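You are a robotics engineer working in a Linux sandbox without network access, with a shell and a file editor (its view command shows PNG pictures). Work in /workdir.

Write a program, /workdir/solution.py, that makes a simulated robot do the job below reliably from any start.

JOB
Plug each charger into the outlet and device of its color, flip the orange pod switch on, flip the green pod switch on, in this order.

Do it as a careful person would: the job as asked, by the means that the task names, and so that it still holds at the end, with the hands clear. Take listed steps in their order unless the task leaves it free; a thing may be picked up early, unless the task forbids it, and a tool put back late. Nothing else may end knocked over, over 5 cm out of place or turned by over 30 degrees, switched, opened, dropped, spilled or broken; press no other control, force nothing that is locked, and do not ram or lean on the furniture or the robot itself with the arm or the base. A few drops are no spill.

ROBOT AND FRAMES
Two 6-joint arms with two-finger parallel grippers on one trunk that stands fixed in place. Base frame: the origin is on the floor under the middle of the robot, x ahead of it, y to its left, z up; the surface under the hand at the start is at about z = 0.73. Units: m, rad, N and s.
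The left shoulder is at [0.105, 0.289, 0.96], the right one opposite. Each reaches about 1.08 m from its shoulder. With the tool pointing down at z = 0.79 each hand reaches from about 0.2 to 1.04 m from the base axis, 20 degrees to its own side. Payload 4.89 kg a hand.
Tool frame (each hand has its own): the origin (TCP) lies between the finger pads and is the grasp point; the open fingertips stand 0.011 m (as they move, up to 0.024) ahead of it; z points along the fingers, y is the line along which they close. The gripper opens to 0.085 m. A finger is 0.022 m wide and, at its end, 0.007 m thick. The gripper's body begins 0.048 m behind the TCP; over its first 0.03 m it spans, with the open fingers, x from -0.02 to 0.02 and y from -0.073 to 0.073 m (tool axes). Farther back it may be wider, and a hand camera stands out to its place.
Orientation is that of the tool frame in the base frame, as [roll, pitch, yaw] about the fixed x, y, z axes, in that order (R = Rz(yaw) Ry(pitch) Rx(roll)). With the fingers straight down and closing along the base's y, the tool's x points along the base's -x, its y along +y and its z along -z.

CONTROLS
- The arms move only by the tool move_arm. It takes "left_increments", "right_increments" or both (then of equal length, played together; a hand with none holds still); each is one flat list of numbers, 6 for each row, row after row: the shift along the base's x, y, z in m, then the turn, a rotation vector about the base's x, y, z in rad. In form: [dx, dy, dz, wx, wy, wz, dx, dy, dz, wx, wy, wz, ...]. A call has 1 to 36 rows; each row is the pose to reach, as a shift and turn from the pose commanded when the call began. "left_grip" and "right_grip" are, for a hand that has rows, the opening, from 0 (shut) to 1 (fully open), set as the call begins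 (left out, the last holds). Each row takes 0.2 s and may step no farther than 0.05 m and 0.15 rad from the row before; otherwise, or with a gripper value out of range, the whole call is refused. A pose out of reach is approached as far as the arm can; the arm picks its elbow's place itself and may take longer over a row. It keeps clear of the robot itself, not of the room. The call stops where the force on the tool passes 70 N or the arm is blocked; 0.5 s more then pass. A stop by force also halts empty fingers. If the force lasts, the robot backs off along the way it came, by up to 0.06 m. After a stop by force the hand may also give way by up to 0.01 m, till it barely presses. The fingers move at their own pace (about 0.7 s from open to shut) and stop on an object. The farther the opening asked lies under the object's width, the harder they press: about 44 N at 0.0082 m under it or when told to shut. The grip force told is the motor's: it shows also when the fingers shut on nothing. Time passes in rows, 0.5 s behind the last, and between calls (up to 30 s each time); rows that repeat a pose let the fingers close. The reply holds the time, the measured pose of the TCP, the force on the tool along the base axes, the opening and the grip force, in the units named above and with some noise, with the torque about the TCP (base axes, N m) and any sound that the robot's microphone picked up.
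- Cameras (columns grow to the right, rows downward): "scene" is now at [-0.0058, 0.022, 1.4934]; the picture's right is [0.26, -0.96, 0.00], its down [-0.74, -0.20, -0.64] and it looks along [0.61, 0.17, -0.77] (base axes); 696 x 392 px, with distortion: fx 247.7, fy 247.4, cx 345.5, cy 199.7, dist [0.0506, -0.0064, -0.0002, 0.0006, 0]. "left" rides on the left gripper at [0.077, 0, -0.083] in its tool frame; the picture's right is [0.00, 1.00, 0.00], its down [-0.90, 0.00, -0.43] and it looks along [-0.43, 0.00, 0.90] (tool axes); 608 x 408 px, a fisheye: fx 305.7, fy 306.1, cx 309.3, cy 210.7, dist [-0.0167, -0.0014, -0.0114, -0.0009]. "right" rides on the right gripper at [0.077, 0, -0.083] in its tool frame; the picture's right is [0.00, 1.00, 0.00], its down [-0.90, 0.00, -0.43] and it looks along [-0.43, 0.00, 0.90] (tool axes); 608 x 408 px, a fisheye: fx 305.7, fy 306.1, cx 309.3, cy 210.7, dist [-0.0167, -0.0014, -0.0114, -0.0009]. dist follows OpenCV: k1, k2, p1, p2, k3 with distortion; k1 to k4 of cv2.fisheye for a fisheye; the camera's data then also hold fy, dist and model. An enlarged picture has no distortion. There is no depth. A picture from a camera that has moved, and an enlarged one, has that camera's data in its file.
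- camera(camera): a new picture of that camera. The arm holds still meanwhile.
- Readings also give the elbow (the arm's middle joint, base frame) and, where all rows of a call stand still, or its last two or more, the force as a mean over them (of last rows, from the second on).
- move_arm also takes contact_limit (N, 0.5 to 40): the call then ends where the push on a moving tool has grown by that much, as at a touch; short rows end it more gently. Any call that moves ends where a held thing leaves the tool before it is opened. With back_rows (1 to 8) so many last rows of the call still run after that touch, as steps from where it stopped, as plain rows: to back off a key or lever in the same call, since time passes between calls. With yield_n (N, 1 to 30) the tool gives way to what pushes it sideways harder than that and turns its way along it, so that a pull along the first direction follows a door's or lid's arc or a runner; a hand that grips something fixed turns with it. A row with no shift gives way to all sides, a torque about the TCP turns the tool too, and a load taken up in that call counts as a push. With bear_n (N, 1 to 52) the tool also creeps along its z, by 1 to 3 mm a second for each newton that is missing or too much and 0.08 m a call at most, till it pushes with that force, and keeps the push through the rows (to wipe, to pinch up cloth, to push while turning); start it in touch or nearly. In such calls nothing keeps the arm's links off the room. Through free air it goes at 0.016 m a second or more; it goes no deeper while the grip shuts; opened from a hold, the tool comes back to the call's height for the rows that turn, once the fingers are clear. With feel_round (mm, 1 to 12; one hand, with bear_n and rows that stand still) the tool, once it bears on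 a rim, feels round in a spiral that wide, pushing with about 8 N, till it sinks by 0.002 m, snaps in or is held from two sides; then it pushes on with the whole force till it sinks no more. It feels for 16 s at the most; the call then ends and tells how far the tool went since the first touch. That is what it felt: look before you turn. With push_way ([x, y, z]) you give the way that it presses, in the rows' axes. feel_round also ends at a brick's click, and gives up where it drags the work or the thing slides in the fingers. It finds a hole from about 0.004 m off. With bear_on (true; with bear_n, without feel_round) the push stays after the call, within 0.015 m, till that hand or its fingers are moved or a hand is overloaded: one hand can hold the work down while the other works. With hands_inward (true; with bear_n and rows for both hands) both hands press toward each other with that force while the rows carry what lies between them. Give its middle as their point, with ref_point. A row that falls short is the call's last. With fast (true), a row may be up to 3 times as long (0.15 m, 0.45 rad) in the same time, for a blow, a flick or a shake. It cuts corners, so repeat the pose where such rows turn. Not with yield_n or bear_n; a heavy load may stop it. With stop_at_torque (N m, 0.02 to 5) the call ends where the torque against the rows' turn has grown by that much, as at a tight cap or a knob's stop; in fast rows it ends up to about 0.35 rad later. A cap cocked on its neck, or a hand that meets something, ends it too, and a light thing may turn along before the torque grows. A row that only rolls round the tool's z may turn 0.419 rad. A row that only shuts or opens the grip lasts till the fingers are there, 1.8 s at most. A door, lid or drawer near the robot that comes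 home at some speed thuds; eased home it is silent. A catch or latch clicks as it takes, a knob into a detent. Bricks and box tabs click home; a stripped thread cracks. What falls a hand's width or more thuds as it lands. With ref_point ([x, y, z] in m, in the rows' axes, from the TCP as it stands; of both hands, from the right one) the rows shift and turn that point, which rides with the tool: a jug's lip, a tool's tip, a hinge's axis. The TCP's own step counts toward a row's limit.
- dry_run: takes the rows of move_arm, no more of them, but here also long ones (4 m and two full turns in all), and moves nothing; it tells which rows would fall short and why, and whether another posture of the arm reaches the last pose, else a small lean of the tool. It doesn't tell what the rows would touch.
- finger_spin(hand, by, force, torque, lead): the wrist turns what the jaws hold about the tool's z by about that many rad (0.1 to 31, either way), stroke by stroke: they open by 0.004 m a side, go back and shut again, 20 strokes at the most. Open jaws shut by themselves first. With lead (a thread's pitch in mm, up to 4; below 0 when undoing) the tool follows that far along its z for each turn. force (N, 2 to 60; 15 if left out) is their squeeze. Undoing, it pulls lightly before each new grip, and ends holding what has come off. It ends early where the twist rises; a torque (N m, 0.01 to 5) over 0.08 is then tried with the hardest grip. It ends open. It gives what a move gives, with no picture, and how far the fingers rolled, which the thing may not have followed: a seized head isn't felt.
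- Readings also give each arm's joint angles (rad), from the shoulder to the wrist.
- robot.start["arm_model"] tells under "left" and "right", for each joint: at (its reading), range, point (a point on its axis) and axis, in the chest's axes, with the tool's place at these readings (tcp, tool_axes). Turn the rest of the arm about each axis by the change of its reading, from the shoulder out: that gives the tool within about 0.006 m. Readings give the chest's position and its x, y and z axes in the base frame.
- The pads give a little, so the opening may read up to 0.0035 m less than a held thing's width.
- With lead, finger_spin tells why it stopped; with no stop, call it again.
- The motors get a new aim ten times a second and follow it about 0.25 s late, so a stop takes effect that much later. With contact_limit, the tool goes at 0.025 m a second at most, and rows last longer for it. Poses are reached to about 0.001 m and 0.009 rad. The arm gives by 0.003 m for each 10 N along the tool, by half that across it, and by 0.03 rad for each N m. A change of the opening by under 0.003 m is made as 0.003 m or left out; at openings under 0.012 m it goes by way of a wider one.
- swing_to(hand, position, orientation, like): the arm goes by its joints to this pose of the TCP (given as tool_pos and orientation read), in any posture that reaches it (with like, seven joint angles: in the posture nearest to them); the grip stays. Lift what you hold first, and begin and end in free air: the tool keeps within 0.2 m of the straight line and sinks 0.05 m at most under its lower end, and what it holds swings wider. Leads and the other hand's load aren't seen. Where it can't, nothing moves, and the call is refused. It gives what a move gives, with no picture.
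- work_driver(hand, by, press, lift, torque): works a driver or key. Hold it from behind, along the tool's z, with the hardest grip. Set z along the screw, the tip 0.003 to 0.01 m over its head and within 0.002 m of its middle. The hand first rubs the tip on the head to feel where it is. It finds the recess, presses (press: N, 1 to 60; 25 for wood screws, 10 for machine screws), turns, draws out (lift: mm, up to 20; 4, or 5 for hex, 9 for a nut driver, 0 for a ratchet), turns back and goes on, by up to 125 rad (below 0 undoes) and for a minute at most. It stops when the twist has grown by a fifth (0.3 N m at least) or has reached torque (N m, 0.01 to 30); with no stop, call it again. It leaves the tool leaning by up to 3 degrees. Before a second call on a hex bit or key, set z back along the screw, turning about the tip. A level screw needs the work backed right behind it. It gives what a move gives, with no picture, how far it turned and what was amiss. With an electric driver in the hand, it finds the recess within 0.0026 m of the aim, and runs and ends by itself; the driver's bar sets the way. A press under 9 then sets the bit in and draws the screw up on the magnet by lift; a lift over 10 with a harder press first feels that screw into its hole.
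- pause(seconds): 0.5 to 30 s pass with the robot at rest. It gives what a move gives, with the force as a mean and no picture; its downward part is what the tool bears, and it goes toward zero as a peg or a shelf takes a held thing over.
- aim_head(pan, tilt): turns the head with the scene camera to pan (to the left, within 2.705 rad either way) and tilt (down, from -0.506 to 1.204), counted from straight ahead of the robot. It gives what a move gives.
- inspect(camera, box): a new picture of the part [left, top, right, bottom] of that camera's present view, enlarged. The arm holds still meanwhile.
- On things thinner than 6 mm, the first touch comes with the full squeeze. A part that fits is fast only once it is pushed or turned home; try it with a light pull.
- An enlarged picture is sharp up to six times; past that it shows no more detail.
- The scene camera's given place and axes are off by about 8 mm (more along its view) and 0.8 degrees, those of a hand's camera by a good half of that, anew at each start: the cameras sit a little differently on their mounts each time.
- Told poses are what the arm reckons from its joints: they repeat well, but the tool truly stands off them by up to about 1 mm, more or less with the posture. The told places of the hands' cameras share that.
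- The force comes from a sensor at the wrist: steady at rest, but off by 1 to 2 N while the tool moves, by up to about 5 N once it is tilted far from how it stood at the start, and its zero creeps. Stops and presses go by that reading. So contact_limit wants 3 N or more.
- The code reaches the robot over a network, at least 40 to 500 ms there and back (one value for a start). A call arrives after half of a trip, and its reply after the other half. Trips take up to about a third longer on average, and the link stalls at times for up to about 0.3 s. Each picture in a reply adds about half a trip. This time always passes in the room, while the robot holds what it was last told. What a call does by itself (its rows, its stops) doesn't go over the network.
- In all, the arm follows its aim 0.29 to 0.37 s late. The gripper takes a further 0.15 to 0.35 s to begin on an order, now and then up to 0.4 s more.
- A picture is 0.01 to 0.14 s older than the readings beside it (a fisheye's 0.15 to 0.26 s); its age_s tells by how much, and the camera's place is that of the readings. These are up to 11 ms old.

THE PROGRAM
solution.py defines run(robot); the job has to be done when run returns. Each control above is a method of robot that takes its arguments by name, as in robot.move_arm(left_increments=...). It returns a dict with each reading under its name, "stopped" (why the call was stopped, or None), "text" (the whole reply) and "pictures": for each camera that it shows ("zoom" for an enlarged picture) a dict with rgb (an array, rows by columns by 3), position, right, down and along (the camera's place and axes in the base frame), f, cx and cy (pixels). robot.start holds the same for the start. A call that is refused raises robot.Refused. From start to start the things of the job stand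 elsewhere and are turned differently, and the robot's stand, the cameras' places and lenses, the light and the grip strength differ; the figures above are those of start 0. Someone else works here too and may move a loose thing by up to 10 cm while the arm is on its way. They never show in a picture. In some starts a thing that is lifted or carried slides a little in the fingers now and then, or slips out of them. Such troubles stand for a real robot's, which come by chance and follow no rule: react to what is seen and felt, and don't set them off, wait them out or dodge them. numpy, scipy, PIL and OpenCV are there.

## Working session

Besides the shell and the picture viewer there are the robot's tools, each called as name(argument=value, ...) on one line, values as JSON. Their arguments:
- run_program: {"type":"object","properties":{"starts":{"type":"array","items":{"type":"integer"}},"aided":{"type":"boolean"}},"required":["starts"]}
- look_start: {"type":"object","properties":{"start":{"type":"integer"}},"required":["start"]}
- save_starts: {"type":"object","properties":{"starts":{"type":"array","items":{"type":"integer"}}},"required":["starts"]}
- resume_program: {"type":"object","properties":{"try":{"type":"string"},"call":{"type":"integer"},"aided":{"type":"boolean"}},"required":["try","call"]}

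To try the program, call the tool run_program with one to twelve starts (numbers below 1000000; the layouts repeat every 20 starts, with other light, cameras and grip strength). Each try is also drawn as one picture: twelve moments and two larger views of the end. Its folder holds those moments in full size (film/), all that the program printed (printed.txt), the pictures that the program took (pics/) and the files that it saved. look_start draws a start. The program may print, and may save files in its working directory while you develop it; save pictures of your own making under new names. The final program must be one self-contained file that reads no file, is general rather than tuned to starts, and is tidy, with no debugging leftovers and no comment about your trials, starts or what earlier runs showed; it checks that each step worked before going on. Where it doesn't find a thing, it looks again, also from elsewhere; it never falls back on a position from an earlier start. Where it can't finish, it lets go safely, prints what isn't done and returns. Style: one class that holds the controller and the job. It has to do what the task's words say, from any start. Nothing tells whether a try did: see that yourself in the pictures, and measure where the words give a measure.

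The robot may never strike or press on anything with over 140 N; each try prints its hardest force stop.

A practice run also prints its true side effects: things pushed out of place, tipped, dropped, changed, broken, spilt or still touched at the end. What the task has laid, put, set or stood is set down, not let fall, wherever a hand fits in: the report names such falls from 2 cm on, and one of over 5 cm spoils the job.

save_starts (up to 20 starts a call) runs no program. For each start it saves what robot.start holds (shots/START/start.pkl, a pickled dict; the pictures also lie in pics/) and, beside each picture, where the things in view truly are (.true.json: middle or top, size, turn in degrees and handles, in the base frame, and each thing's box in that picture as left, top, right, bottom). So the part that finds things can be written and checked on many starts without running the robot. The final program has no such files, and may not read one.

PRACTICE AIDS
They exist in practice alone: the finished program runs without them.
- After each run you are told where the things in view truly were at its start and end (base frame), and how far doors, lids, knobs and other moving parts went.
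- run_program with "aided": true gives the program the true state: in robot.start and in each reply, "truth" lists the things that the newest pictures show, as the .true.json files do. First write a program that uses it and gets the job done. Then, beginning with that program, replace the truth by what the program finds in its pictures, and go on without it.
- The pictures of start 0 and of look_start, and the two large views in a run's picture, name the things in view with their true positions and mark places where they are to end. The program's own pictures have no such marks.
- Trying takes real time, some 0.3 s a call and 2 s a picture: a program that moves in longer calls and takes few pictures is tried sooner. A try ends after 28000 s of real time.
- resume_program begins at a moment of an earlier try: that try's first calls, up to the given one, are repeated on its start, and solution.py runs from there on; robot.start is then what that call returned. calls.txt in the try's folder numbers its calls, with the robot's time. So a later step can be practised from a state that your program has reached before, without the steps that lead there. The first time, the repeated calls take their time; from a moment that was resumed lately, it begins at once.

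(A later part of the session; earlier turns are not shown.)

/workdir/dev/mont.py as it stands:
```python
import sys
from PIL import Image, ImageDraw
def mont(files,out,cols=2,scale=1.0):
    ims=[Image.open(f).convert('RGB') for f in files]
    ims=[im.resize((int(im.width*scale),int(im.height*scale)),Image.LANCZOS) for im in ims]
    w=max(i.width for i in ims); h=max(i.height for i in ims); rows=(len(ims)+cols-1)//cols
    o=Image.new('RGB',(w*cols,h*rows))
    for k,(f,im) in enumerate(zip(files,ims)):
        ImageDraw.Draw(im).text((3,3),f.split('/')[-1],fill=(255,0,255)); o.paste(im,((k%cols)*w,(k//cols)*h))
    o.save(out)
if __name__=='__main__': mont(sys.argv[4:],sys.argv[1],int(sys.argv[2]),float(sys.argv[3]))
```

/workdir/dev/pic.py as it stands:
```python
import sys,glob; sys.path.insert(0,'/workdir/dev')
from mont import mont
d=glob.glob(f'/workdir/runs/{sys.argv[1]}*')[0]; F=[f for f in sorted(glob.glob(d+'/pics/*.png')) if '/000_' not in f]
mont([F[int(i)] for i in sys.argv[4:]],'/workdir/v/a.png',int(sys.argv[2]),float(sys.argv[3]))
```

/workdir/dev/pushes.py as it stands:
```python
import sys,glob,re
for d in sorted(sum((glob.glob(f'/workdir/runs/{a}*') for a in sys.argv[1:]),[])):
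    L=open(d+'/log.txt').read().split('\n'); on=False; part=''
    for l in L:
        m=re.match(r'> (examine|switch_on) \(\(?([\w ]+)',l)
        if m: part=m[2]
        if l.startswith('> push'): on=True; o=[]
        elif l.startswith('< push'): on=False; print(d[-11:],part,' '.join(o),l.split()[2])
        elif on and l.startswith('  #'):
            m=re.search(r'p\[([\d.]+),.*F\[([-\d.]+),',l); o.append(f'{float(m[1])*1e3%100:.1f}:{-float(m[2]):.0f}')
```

run_program(starts=[84,85,87,88,89,90,91,92], aided=true)

```text
start 84: the program ran to its end; ended at 392 s after 248 calls; force stops 0; side effects: none; picture: runs/015_start84/film.png
truly, at the start (base frame, m): orange charger lead middle [0.728, 0.231, 0.733]; orange charger middle [0.738, 0.491, 0.747], turned -15.0 degrees; orange charger plug middle [0.767, -0.015, 0.736], turned -159.0 degrees; green charger lead middle [0.609, 0.201, 0.733]; green charger middle [0.651, 0.445, 0.747], turned -23.0 degrees; green charger plug middle [0.615, -0.036, 0.736], turned -167.0 degrees; blue charger lead middle [0.59, 0.314, 0.733]; blue charger middle [0.61, 0.548, 0.747], turned -17.0 degrees; blue charger plug middle [0.627, 0.098, 0.736], turned -162.0 degrees; yellow gear middle [0.724, -0.192, 0.752], turned -90.0 degrees; drive housing middle [0.625, -0.27, 0.751], turned -90.0 degrees; receiver module middle [0.778, -0.2, 0.755], turned -90.0 degrees; white gear middle [0.724, -0.26, 0.752], turned -90.0 degrees
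truly, at the end (base frame, m): orange charger lead middle [0.702, 0.414, 0.744]; orange charger middle [0.798, 0.585, 0.772], turned -90.0 degrees; orange charger plug middle [0.805, 0.236, 0.776], turned -90.0 degrees; green charger lead middle [0.707, 0.324, 0.747]; green charger middle [0.798, 0.5, 0.772], turned -90.0 degrees; green charger plug middle [0.806, 0.156, 0.776], turned -90.0 degrees; blue charger lead middle [0.72, 0.231, 0.747]; blue charger middle [0.798, 0.415, 0.772], turned -90.0 degrees; blue charger plug middle [0.806, 0.04, 0.763], turned -90.0 degrees; green pod switch middle [0.848, 0.152, 0.789], slid to 0.006 (shut 0.0, open 0.006)
truly, parts that move: red mailer right inner wall turns from 90 (shut) to 0 (open) degrees: 0 at the start, 0 to 0 on the way, 0 at the end; red mailer right front ear turns from 90 (shut) to 0 (open) degrees: -0 at the start, -0 to -0 on the way, -0 at the end; red mailer right wall top turns from 90 (shut) to 0 (open) degrees: 0 at the start, 0 to 0 on the way, 0 at the end; red mailer right outer wall turns from 90 (shut) to 0 (open) degrees: -0 at the start, -0 to -0 on the way, -0 at the end; orange pod switch slides from 0 (shut) to 6 (open) mm: -0 at the start, -0 to 6 on the way, 6 at the end; green pod switch slides from 0 (shut) to 6 (open) mm: -0 at the start, -0 to 6 on the way, 6 at the end
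seated 6 switched ['orange', 'green']

start 85: the program ran to its end; ended at 364 s after 260 calls; force stops 0; side effects: none; picture: runs/015_start85/film.png
truly, at the start (base frame, m): orange charger lead middle [0.625, 0.208, 0.733]; orange charger middle [0.654, 0.467, 0.747], turned -19.0 degrees; orange charger plug middle [0.645, -0.039, 0.736], turned -163.0 degrees; green charger lead middle [0.563, 0.245, 0.733]; green charger middle [0.58, 0.492, 0.747], turned -17.0 degrees; green charger plug middle [0.595, 0.01, 0.736], turned -161.0 degrees; blue charger lead middle [0.454, 0.131, 0.733]; blue charger middle [0.471, 0.367, 0.747], turned -16.0 degrees; blue charger plug middle [0.487, -0.091, 0.736], turned -160.0 degrees; yellow gear middle [0.624, -0.242, 0.752], turned -90.0 degrees; receiver module middle [0.678, -0.25, 0.755], turned -90.0 degrees; white gear middle [0.624, -0.31, 0.752], turned -90.0 degrees; battery pack middle [0.678, -0.31, 0.756], turned -90.0 degrees; red shaft gear middle [0.624, -0.378, 0.77], turned -90.0 degrees; drive housing middle [0.525, -0.32, 0.751], turned -90.0 degrees; drive motor middle [0.678, -0.37, 0.755], turned -90.0 degrees
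truly, at the end (base frame, m): orange charger lead middle [0.654, 0.36, 0.764]; orange charger middle [0.698, 0.534, 0.772], turned -89.0 degrees; orange charger plug middle [0.706, 0.186, 0.776], turned -90.0 degrees; green charger lead middle [0.609, 0.276, 0.746]; green charger middle [0.697, 0.449, 0.771], turned -89.0 degrees; green charger plug middle [0.706, 0.106, 0.776], turned -90.0 degrees; blue charger lead middle [0.621, 0.18, 0.746]; blue charger middle [0.698, 0.365, 0.772], turned -90.0 degrees; blue charger plug middle [0.706, -0.01, 0.763], turned -90.0 degrees; green pod switch middle [0.748, 0.102, 0.789], slid to 0.006 (shut 0.0, open 0.006); red shaft gear middle [0.624, -0.378, 0.77], turned -90.0 degrees; drive housing middle [0.525, -0.32, 0.751], turned -90.0 degrees
truly, parts that move: red mailer right inner wall turns from 90 (shut) to 0 (open) degrees: 0 at the start, 0 to 0 on the way, 0 at the end; orange pod switch slides from 0 (shut) to 6 (open) mm: -0 at the start, -0 to 6 on the way, 6 at the end; green pod switch slides from 0 (shut) to 6 (open) mm: -0 at the start, -0 to 6 on the way, 6 at the end
seated 6 switched ['orange', 'green']

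start 87: the program ran to its end; ended at 370 s after 269 calls; force stops 0; side effects: none; picture: runs/015_start87/film.png
truly, at the start (base frame, m): orange charger lead middle [0.637, 0.249, 0.733]; orange charger middle [0.675, 0.506, 0.747], turned -21.0 degrees; orange charger plug middle [0.649, 0.001, 0.736], turned -165.0 degrees; green charger lead middle [0.637, 0.448, 0.733]; green charger middle [0.672, 0.698, 0.747], turned -16.0 degrees; green charger plug middle [0.689, 0.216, 0.736], turned -160.0 degrees; blue charger lead middle [0.476, 0.231, 0.733]; blue charger middle [0.445, 0.465, 0.747], turned -5.0 degrees; blue charger plug middle [0.552, 0.019, 0.736], turned -149.0 degrees; yellow gear middle [0.624, -0.142, 0.752], turned -90.0 degrees; drive housing middle [0.525, -0.22, 0.751], turned -90.0 degrees; white gear middle [0.624, -0.21, 0.752], turned -90.0 degrees; receiver module middle [0.678, -0.15, 0.755], turned -90.0 degrees
truly, at the end (base frame, m): orange charger lead middle [0.6, 0.46, 0.745]; orange charger middle [0.698, 0.635, 0.772], turned -90.0 degrees; orange charger plug middle [0.706, 0.286, 0.776], turned -90.0 degrees; green charger lead middle [0.606, 0.375, 0.745]; green charger middle [0.698, 0.55, 0.772], turned -90.0 degrees; green charger plug middle [0.707, 0.206, 0.776], turned -90.0 degrees; blue charger lead middle [0.619, 0.279, 0.751]; blue charger middle [0.698, 0.465, 0.772], turned -90.0 degrees; blue charger plug middle [0.706, 0.09, 0.763], turned -90.0 degrees; green pod switch middle [0.748, 0.202, 0.789], slid to 0.006 (shut 0.0, open 0.006)
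truly, parts that move: orange pod switch slides from 0 (shut) to 6 (open) mm: -0 at the start, -0 to 5.1 on the way, 5.1 at the end; green pod switch slides from 0 (shut) to 6 (open) mm: -0 at the start, -0 to 6 on the way, 6 at the end
seated 6 switched ['orange', 'green']

start 88: the program ran to its end; ended at 360 s after 263 calls; force stops 0; side effects: none; picture: runs/015_start88/film.png
truly, at the start (base frame, m): orange charger lead middle [0.734, 0.32, 0.733]; orange charger middle [0.77, 0.578, 0.747], turned -21.0 degrees; orange charger plug middle [0.748, 0.072, 0.736], turned -165.0 degrees; green charger lead middle [0.668, 0.335, 0.733]; green charger middle [0.694, 0.581, 0.747], turned -19.0 degrees; green charger plug middle [0.692, 0.099, 0.736], turned -163.0 degrees; blue charger lead middle [0.586, 0.174, 0.733]; blue charger middle [0.54, 0.406, 0.747], turned -1.0 degrees; blue charger plug middle [0.676, -0.032, 0.736], turned -145.0 degrees
truly, at the end (base frame, m): orange charger lead middle [0.704, 0.412, 0.744]; orange charger middle [0.798, 0.585, 0.772], turned -90.0 degrees; orange charger plug middle [0.806, 0.237, 0.776], turned -90.0 degrees; green charger lead middle [0.705, 0.328, 0.746]; green charger middle [0.798, 0.5, 0.772], turned -90.0 degrees; green charger plug middle [0.806, 0.157, 0.776], turned -90.0 degrees; blue charger lead middle [0.717, 0.231, 0.747]; blue charger middle [0.798, 0.415, 0.772], turned -90.0 degrees; blue charger plug middle [0.805, 0.04, 0.763], turned -91.0 degrees; green pod switch middle [0.848, 0.153, 0.789], slid to 0.006 (shut 0.0, open 0.006)
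truly, parts that move: red mailer right inner wall turns from 90 (shut) to 0 (open) degrees: 0 at the start, 0 to 0 on the way, 0 at the end; red mailer right front ear turns from 90 (shut) to 0 (open) degrees: -0 at the start, -0 to -0 on the way, -0 at the end; red mailer right wall top turns from 90 (shut) to 0 (open) degrees: 0 at the start, 0 to 0 on the way, 0 at the end; red mailer right outer wall turns from 90 (shut) to 0 (open) degrees: -0 at the start, -0 to -0 on the way, -0 at the end; orange pod switch slides from 0 (shut) to 6 (open) mm: -0 at the start, -0 to 6 on the way, 6 at the end; green pod switch slides from 0 (shut) to 6 (open) mm: -0 at the start, -0 to 6 on the way, 6 at the end
seated 6 switched ['orange', 'green']

start 89: the program ran to its end; ended at 383 s after 261 calls; force stops 0; side effects: none; picture: runs/015_start89/film.png
truly, at the start (base frame, m): orange charger lead middle [0.6, 0.178, 0.733]; orange charger middle [0.65, 0.433, 0.747], turned -28.0 degrees; orange charger plug middle [0.567, -0.067, 0.736], turned -172.0 degrees; green charger lead middle [0.566, 0.329, 0.733]; green charger middle [0.638, 0.566, 0.747], turned -29.0 degrees; green charger plug middle [0.546, 0.093, 0.736], turned -173.0 degrees; blue charger lead middle [0.43, 0.149, 0.733]; blue charger middle [0.439, 0.385, 0.747], turned -15.0 degrees; blue charger plug middle [0.469, -0.072, 0.736], turned -159.0 degrees; yellow gear middle [0.624, -0.242, 0.752], turned -90.0 degrees; receiver module middle [0.678, -0.25, 0.755], turned -90.0 degrees; white gear middle [0.624, -0.31, 0.752], turned -90.0 degrees; drive housing middle [0.525, -0.32, 0.751], turned -90.0 degrees; battery pack middle [0.678, -0.31, 0.756], turned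 -90.0 degrees; red shaft gear middle [0.624, -0.378, 0.77], turned -90.0 degrees; drive motor middle [0.678, -0.37, 0.755], turned -90.0 degrees
truly, at the end (base frame, m): orange charger lead middle [0.603, 0.362, 0.744]; orange charger middle [0.698, 0.535, 0.772], turned -90.0 degrees; orange charger plug middle [0.706, 0.186, 0.776], turned -90.0 degrees; green charger lead middle [0.605, 0.279, 0.745]; green charger middle [0.698, 0.45, 0.772], turned -90.0 degrees; green charger plug middle [0.706, 0.106, 0.776], turned -90.0 degrees; blue charger lead middle [0.62, 0.179, 0.75]; blue charger middle [0.698, 0.365, 0.772], turned -90.0 degrees; blue charger plug middle [0.705, -0.01, 0.763], turned -90.0 degrees; green pod switch middle [0.748, 0.102, 0.789], slid to 0.006 (shut 0.0, open 0.006); red shaft gear middle [0.624, -0.378, 0.77], turned -90.0 degrees; drive housing middle [0.525, -0.32, 0.751], turned -90.0 degrees
truly, parts that move: red mailer right inner wall turns from 90 (shut) to 0 (open) degrees: 0 at the start, 0 to 0 on the way, 0 at the end; orange pod switch slides from 0 (shut) to 6 (open) mm: -0 at the start, -0 to 6 on the way, 6 at the end; green pod switch slides from 0 (shut) to 6 (open) mm: -0 at the start, -0 to 6 on the way, 6 at the end
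seated 6 switched ['orange', 'green']

start 90: the program ran to its end; ended at 450 s after 270 calls; force stops 0; side effects: none; picture: runs/015_start90/film.png
truly, at the start (base frame, m): orange charger lead middle [0.672, 0.245, 0.743]; orange charger middle [0.67, 0.493, 0.747], turned -17.0 degrees; orange charger plug middle [0.685, -0.013, 0.736], turned -161.0 degrees; green charger lead middle [0.614, 0.149, 0.733]; green charger middle [0.647, 0.395, 0.747], turned -20.0 degrees; green charger plug middle [0.63, -0.087, 0.736], turned -164.0 degrees; blue charger lead middle [0.414, 0.172, 0.733]; blue charger middle [0.462, 0.403, 0.747], turned -24.0 degrees; blue charger plug middle [0.418, -0.053, 0.736], turned -168.0 degrees; yellow gear middle [0.624, -0.242, 0.752], turned -90.0 degrees; receiver module middle [0.678, -0.25, 0.755], turned -90.0 degrees; white gear middle [0.624, -0.31, 0.752], turned -90.0 degrees; battery pack middle [0.678, -0.31, 0.756], turned -90.0 degrees; drive housing middle [0.525, -0.32, 0.751], turned -90.0 degrees; red shaft gear middle [0.624, -0.378, 0.77], turned -90.0 degrees; drive motor middle [0.678, -0.37, 0.755], turned -90.0 degrees
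truly, at the end (base frame, m): orange charger lead middle [0.6, 0.348, 0.753]; orange charger middle [0.697, 0.535, 0.772], turned -90.0 degrees; orange charger plug middle [0.706, 0.186, 0.776], turned -90.0 degrees; green charger lead middle [0.609, 0.278, 0.745]; green charger middle [0.698, 0.45, 0.772], turned -90.0 degrees; green charger plug middle [0.705, 0.106, 0.776], turned -91.0 degrees; blue charger lead middle [0.619, 0.179, 0.752]; blue charger middle [0.698, 0.365, 0.772], turned -90.0 degrees; blue charger plug middle [0.705, -0.01, 0.763], turned -91.0 degrees; green pod switch middle [0.748, 0.102, 0.789], slid to 0.006 (shut 0.0, open 0.006); red shaft gear middle [0.624, -0.378, 0.77], turned -90.0 degrees; drive housing middle [0.525, -0.32, 0.751], turned -90.0 degrees
truly, parts that move: red mailer right inner wall turns from 90 (shut) to 0 (open) degrees: 0 at the start, 0 to 0 on the way, 0 at the end; orange pod switch slides from 0 (shut) to 6 (open) mm: -0 at the start, -0 to 6 on the way, 6 at the end; green pod switch slides from 0 (shut) to 6 (open) mm: -0 at the start, -0 to 6 on the way, 6 at the end
seated 6 switched ['orange', 'green']

start 91: the program ran to its end; ended at 435 s after 289 calls; force stops 0; side effects: none; picture: runs/015_start91/film.png
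truly, at the start (base frame, m): orange charger lead middle [0.632, 0.212, 0.733]; orange charger middle [0.669, 0.47, 0.747], turned -21.0 degrees; orange charger plug middle [0.645, -0.036, 0.736], turned -165.0 degrees; green charger lead middle [0.59, 0.34, 0.733]; green charger middle [0.636, 0.584, 0.747], turned -23.0 degrees; green charger plug middle [0.595, 0.103, 0.736], turned -167.0 degrees; blue charger lead middle [0.468, 0.222, 0.733]; blue charger middle [0.451, 0.458, 0.747], turned -8.0 degrees; blue charger plug middle [0.533, 0.007, 0.736], turned -152.0 degrees; charging chart middle [0.89, 0.314, 0.863], turned -88.0 degrees; yellow gear middle [0.624, -0.242, 0.752], turned -90.0 degrees
truly, at the end (base frame, m): orange charger lead middle [0.601, 0.361, 0.745]; orange charger middle [0.698, 0.535, 0.772], turned -90.0 degrees; orange charger plug middle [0.706, 0.187, 0.776], turned -90.0 degrees; green charger lead middle [0.605, 0.279, 0.745]; green charger middle [0.698, 0.45, 0.772], turned -90.0 degrees; green charger plug middle [0.705, 0.107, 0.776], turned -90.0 degrees; blue charger lead middle [0.62, 0.179, 0.751]; blue charger middle [0.697, 0.365, 0.772], turned -90.0 degrees; blue charger plug middle [0.706, -0.01, 0.763], turned -90.0 degrees; green pod switch middle [0.748, 0.103, 0.789], slid to 0.0051 (shut 0.0, open 0.006); red shaft gear middle [0.624, -0.378, 0.77], turned -90.0 degrees; drive housing middle [0.525, -0.32, 0.751], turned -90.0 degrees
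truly, parts that move: red mailer right inner wall turns from 90 (shut) to 0 (open) degrees: 0 at the start, 0 to 0 on the way, 0 at the end; orange pod switch slides from 0 (shut) to 6 (open) mm: -0 at the start, -0 to 6 on the way, 6 at the end; green pod switch slides from 0 (shut) to 6 (open) mm: -0 at the start, -0 to 5.1 on the way, 5.1 at the end
blue charger: how it sits in the fingers can't be made out; trying again
orange plug: it has slid in the fingers; trying again
seated 6 switched ['orange', 'green']

start 92: the program ran to its end; ended at 397 s after 281 calls; force stops 0; side effects: none; picture: runs/015_start92/film.png
truly, at the start (base frame, m): orange charger lead middle [0.662, 0.301, 0.733]; orange charger middle [0.712, 0.556, 0.747], turned -24.0 degrees; orange charger plug middle [0.662, 0.052, 0.736], turned -168.0 degrees; green charger lead middle [0.639, 0.431, 0.733]; green charger middle [0.715, 0.667, 0.747], turned -31.0 degrees; green charger plug middle [0.613, 0.196, 0.736], turned -175.0 degrees; blue charger lead middle [0.5, 0.284, 0.733]; blue charger middle [0.517, 0.52, 0.747], turned -16.0 degrees; blue charger plug middle [0.533, 0.062, 0.736], turned -160.0 degrees; yellow gear middle [0.674, -0.142, 0.752], turned -90.0 degrees; drive housing middle [0.575, -0.22, 0.751], turned -90.0 degrees
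truly, at the end (base frame, m): orange charger lead middle [0.652, 0.461, 0.744]; orange charger middle [0.748, 0.635, 0.772], turned -90.0 degrees; orange charger plug middle [0.756, 0.286, 0.776], turned -90.0 degrees; green charger lead middle [0.664, 0.39, 0.752]; green charger middle [0.747, 0.55, 0.771], turned -91.0 degrees; green charger plug middle [0.757, 0.206, 0.776], turned -90.0 degrees; blue charger lead middle [0.671, 0.28, 0.747]; blue charger middle [0.748, 0.465, 0.772], turned -90.0 degrees; blue charger plug middle [0.755, 0.09, 0.763], turned -90.0 degrees; green pod switch middle [0.798, 0.202, 0.789], slid to 0.006 (shut 0.0, open 0.006)
truly, parts that move: orange pod switch slides from 0 (shut) to 6 (open) mm: -0 at the start, -0 to 6 on the way, 6 at the end; green pod switch slides from 0 (shut) to 6 (open) mm: -0 at the start, -0 to 6 on the way, 6 at the end
orange charger: the fingers met something on their way down; trying again
orange charger: the arm was stopped: stopped in row 14 (left hand): the held thing left the tool; the commanded pose is now the measured one; trying again
seated 6 switched ['orange', 'green']
```

```bash
cd /workdir; python3 dev/pushes.py 015 | grep -v "charger\|plug" | cut -c9-; python3 dev/pushes.py 015 | grep "charger\|plug" | awk '{m=0; for(i=4;i<NF;i++){split($i,a,":"); if(a[2]>m)m=a[2]}; printf "%s%d%s ", substr($3,1,1), m, ($NF=="True"?"":"F")}'; echo; grep -h "^< gap_at" runs/015*/log.txt | awk '{printf "%.1f ", $3*1000}'; echo;  grep -c "contact_limit': 8" runs/015*/log.txt | cut -d: -f2 | tr '\n' ' '; echo; for s in 91 92; do python3 dev/lg.py 015_start$s | grep -B4 "PRINT.*again" | cut -c1-170; done
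```

```text
t84 orange 67.3:0 65.0:-2 62.8:-1 61.4:0 True
t84 green 66.5:-1 63.6:-2 62.5:-2 60.5:-2 True
t85 orange 66.5:-3 65.1:-6 60.7:-1 True
t85 green 66.9:0 65.8:-4 62.2:-2 60.7:-3 True
t87 orange 66.1:-1 65.2:-5 61.1:-1 True
t87 green 66.2:-1 63.9:-2 62.0:-3 60.0:-0 True
t88 orange 67.1:-0 66.1:-5 62.7:-2 60.6:-1 True
t88 green 67.0:-1 64.5:-4 61.2:-2 True
t89 orange 68.4:-0 66.5:-4 65.7:-8 60.8:-0 True
t89 green 68.6:0 66.6:-3 66.2:-9 62.6:-4 60.7:-1 True
t90 orange 68.0:0 64.9:-2 64.1:-2 61.9:-0 True
t90 green 68.4:-0 65.5:-2 64.3:-2 62.5:-0 True
t91 orange 66.3:-2 65.6:-8 60.2:-3 True
t91 green 66.8:-0 65.8:-4 61.4:-0 True
t92 orange 17.6:-0 14.4:-2 13.1:-2 10.7:-1 True
t92 green 16.9:-0 15.2:-5 11.5:-1 True
c24F c25 c23F c29 c22F c24 p14 p13 p10 c21F c42 c22F c38 c19 p18 p20F p17 p20F p22F p18 c22F c21 c20F c25 c24F c34 p17 p13 p19F p16 c21F c34 c24F c30 c20F c20 p13 p12 p7 c22F c25 c22F c28 c20F c30 p18 p18 p12 c21 c22F c29 c21F c25 p12 p18 p17 c24F c23 c22F c18 c21F c29 p14 p12 p13 c25F c34 c20F c22 c20F c36 p19 p13 p9 
0.1 -5.3 0.2 1.3 0.0 0.4 -0.1 1.1 0.1 0.1 0.0 -0.3 -5.7 0.1 -0.2 -0.4 0.7 0.2 0.5 -0.2 0.1 0.7 -0.1 0.9 -0.0 0.2 0.0 1.0 0.6 1.2 0.3 -0.2 -0.1 -0.1 1.4 1.1 0.1 -0.0 -0.5 0.5 1.0 -0.2 -0.4 -0.5 0.0 0.6 0.1 0.6 
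7 7 9 8 9 10 8 8 
78 < take None grip=<[3.2 -0.1 -10.9] ypr[0.1 0.3 0.1]>}
81 fit_part pic24 blue charger (<[450.4 456.2 747.8] ypr[81.9 0.1 0.1]> 0.9328) T[450 458 747] y-8.0 t90
88 fit_part pic25 blue charger (<[650.6 365.7 789.9] ypr[0.2 0.4 0.1]> 0.2083) T[652 365 772] y-89.0 t93
89 fit_part pic25 blue charger (<[650.4 365.6 783.8] ypr[0.2 -2.3 -0.0]> 0.2936) T[652 365 772] y-89.0 t93
90 PRINT blue charger: how it sits in the fingers can't be made out; trying again
--
310 < plan_grasp {hand=<[629.1 95.7 757.0] ypr[-72.8 0.0 0.0]> opening=0.019 width=0.012 along=0.001 firm=True cost=6.489} 
315 < take None grip=<[-1.2 0.4 -19.2] ypr[-0.0 -0.1 0.1]>}
318 fit_part pic42 orange plug (<[629.0 96.5 737.0] ypr[-72.7 0.4 0.0]> 0.9722) T[629 96 736] y-163.0 t90
325 fit_part pic43 orange plug (<[667.9 187.4 779.0] ypr[0.0 -0.3 0.1]> 0.75) T[669 187 776] y-90.0 t92
327 PRINT orange plug: it has slid in the fingers; trying again
199 PRINT green charger is plugged in
203 fit_lying pic33 orange charger {pose=<[647.7 558.7 748.1] ypr[65.3 0.0 0.0]> quality=0.9528 on_side=False} T[649 560 747] y-25.0 t90
206 < plan_grasp {hand=<[649.8 563.3 764.3] ypr[65.3 0.0 0.0]> opening=0.041 width=0.03 along=0.005 firm=True cost=1.85} 
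209   #122 t170 d[0.2 0.6 -58.9 -4.6 -2.9 -0.7] {contact_limit: 6} p[0.6506 0.5638 0.7836] o[-3.14 -0.003 -2.002] F[0.0 0.6 -0.3] w0.0416 stopped in row 6 (left hand): th
210 PRINT orange charger: the fingers met something on their way down; trying again
--
219 < plan_grasp {hand=<[640.0 556.3 758.8] ypr[66.5 0.0 0.0]> opening=0.041 width=0.03 along=-0.003 firm=True cost=2.5} 
224 < take None grip=<[1.8 2.1 -13.2] ypr[0.1 0.1 0.7]>}
227 fit_part pic35 orange charger (<[642.4 558.3 749.4] ypr[66.6 -0.4 -0.2]> 0.8824) T[644 559 749] y-24.0 t90
231   #131 t186 d[0.2 78.6 0.0 -6.8 -1.6 -1162.9]  p[0.6532 0.611 0.8003] o[-3.086 0.037 -2.979] F[12.8 -11.1 -1.2] w0.03 stopped in row 14 (left hand): the held thing le
232 PRINT orange charger: the arm was stopped: stopped in row 14 (left hand): the held thing left the tool; the commanded pose is now the measured one; trying again
```

```bash
cd /workdir; grep -h -B2 "^< gap_at_socket -0.005" runs/015*/log.txt | grep -o "fit_part (pic[0-9]* [a-z]* [a-z]*"; grep -l "^< gap_at_socket -0.005" runs/015*/log.txt; python3 dev/lg.py 015_start92 228 262 m | cut -c1-150 | grep -v "^2[45]. *#" | head -20; python3 dev/pic.py 015_start92 4 0.52 32 33 34 35
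```

```text
fit_part (pic30 green charger
fit_part (pic29 green charger
runs/015_start84/log.txt
runs/015_start87/log.txt
230   #130 t182 d[0.0 0.0 40.9 0.0 0.0 0.0]  p[0.6403 0.5566 0.7999] o[-3.14 -0.002 -1.983] F[-0.2 0.2 -0.4] w0.0296  
231   #131 t186 d[0.2 78.6 0.0 -6.8 -1.6 -1162.9]  p[0.6532 0.611 0.8003] o[-3.086 0.037 -2.979] F[12.8 -11.1 -1.2] w0.03 stopped in row 14 (left hand
232 PRINT orange charger: the arm was stopped: stopped in row 14 (left hand): the held thing left the tool; the commanded pose is now the measured one
233 > recover ()
234 > set_down ()
235   #132 t187 d[0.0 0.0 1.8 -0.0 0.0 -0.0]  p[0.653 0.6104 0.8022] o[-3.085 0.039 -2.979] F[12.4 -10.8 -1.7] w0.03  
236   #133 t188 d[0.6 -0.5 0.1 41.2 50.5 -1.1]  p[0.6543 0.6103 0.8018] o[-3.131 -0.002 -2.979] F[13.0 -12.1 -1.9] w0.03  
237   #134 t189 d[0.0 0.0 -52.0 0.0 0.0 0.0] {contact_limit: 4} p[0.6562 0.6091 0.7918] o[-3.124 0.004 -2.981] F[5.7 -4.8 0.2] w0.03 stopped in row 5 
238   #135 t192 d[0.0 0.0 0.0 0.0 0.0 0.0] {grip: 0.458} p[0.6578 0.6068 0.7926] o[-3.116 0.008 -2.983] F[-0.1 0.5 0.0] w0.0392  
244 fit_lying pic36 orange charger {pose=<[661.0 605.7 748.1] ypr[19.2 0.0 0.0]> quality=1 on_side=False} T[663 606 747] y-71.0 t90
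247 < plan_grasp {hand=<[658.2 604.7 758.8] ypr[19.2 0.0 0.0]> opening=0.041 width=0.03 along=-0.003 firm=True cost=2.5} 
252 < take None grip=<[2.9 -0.4 -11.1] ypr[-0.4 -0.0 -0.0]>}
255 fit_part pic37 orange charger (<[660.8 605.6 748.3] ypr[19.4 0.3 -0.0]> 0.8889) T[663 606 747] y-71.0 t90
262 fit_part pic38 orange charger (<[700.1 635.5 789.4] ypr[-0.0 0.2 0.0]> 1) T[703 635 789] y-90.0 t90
```

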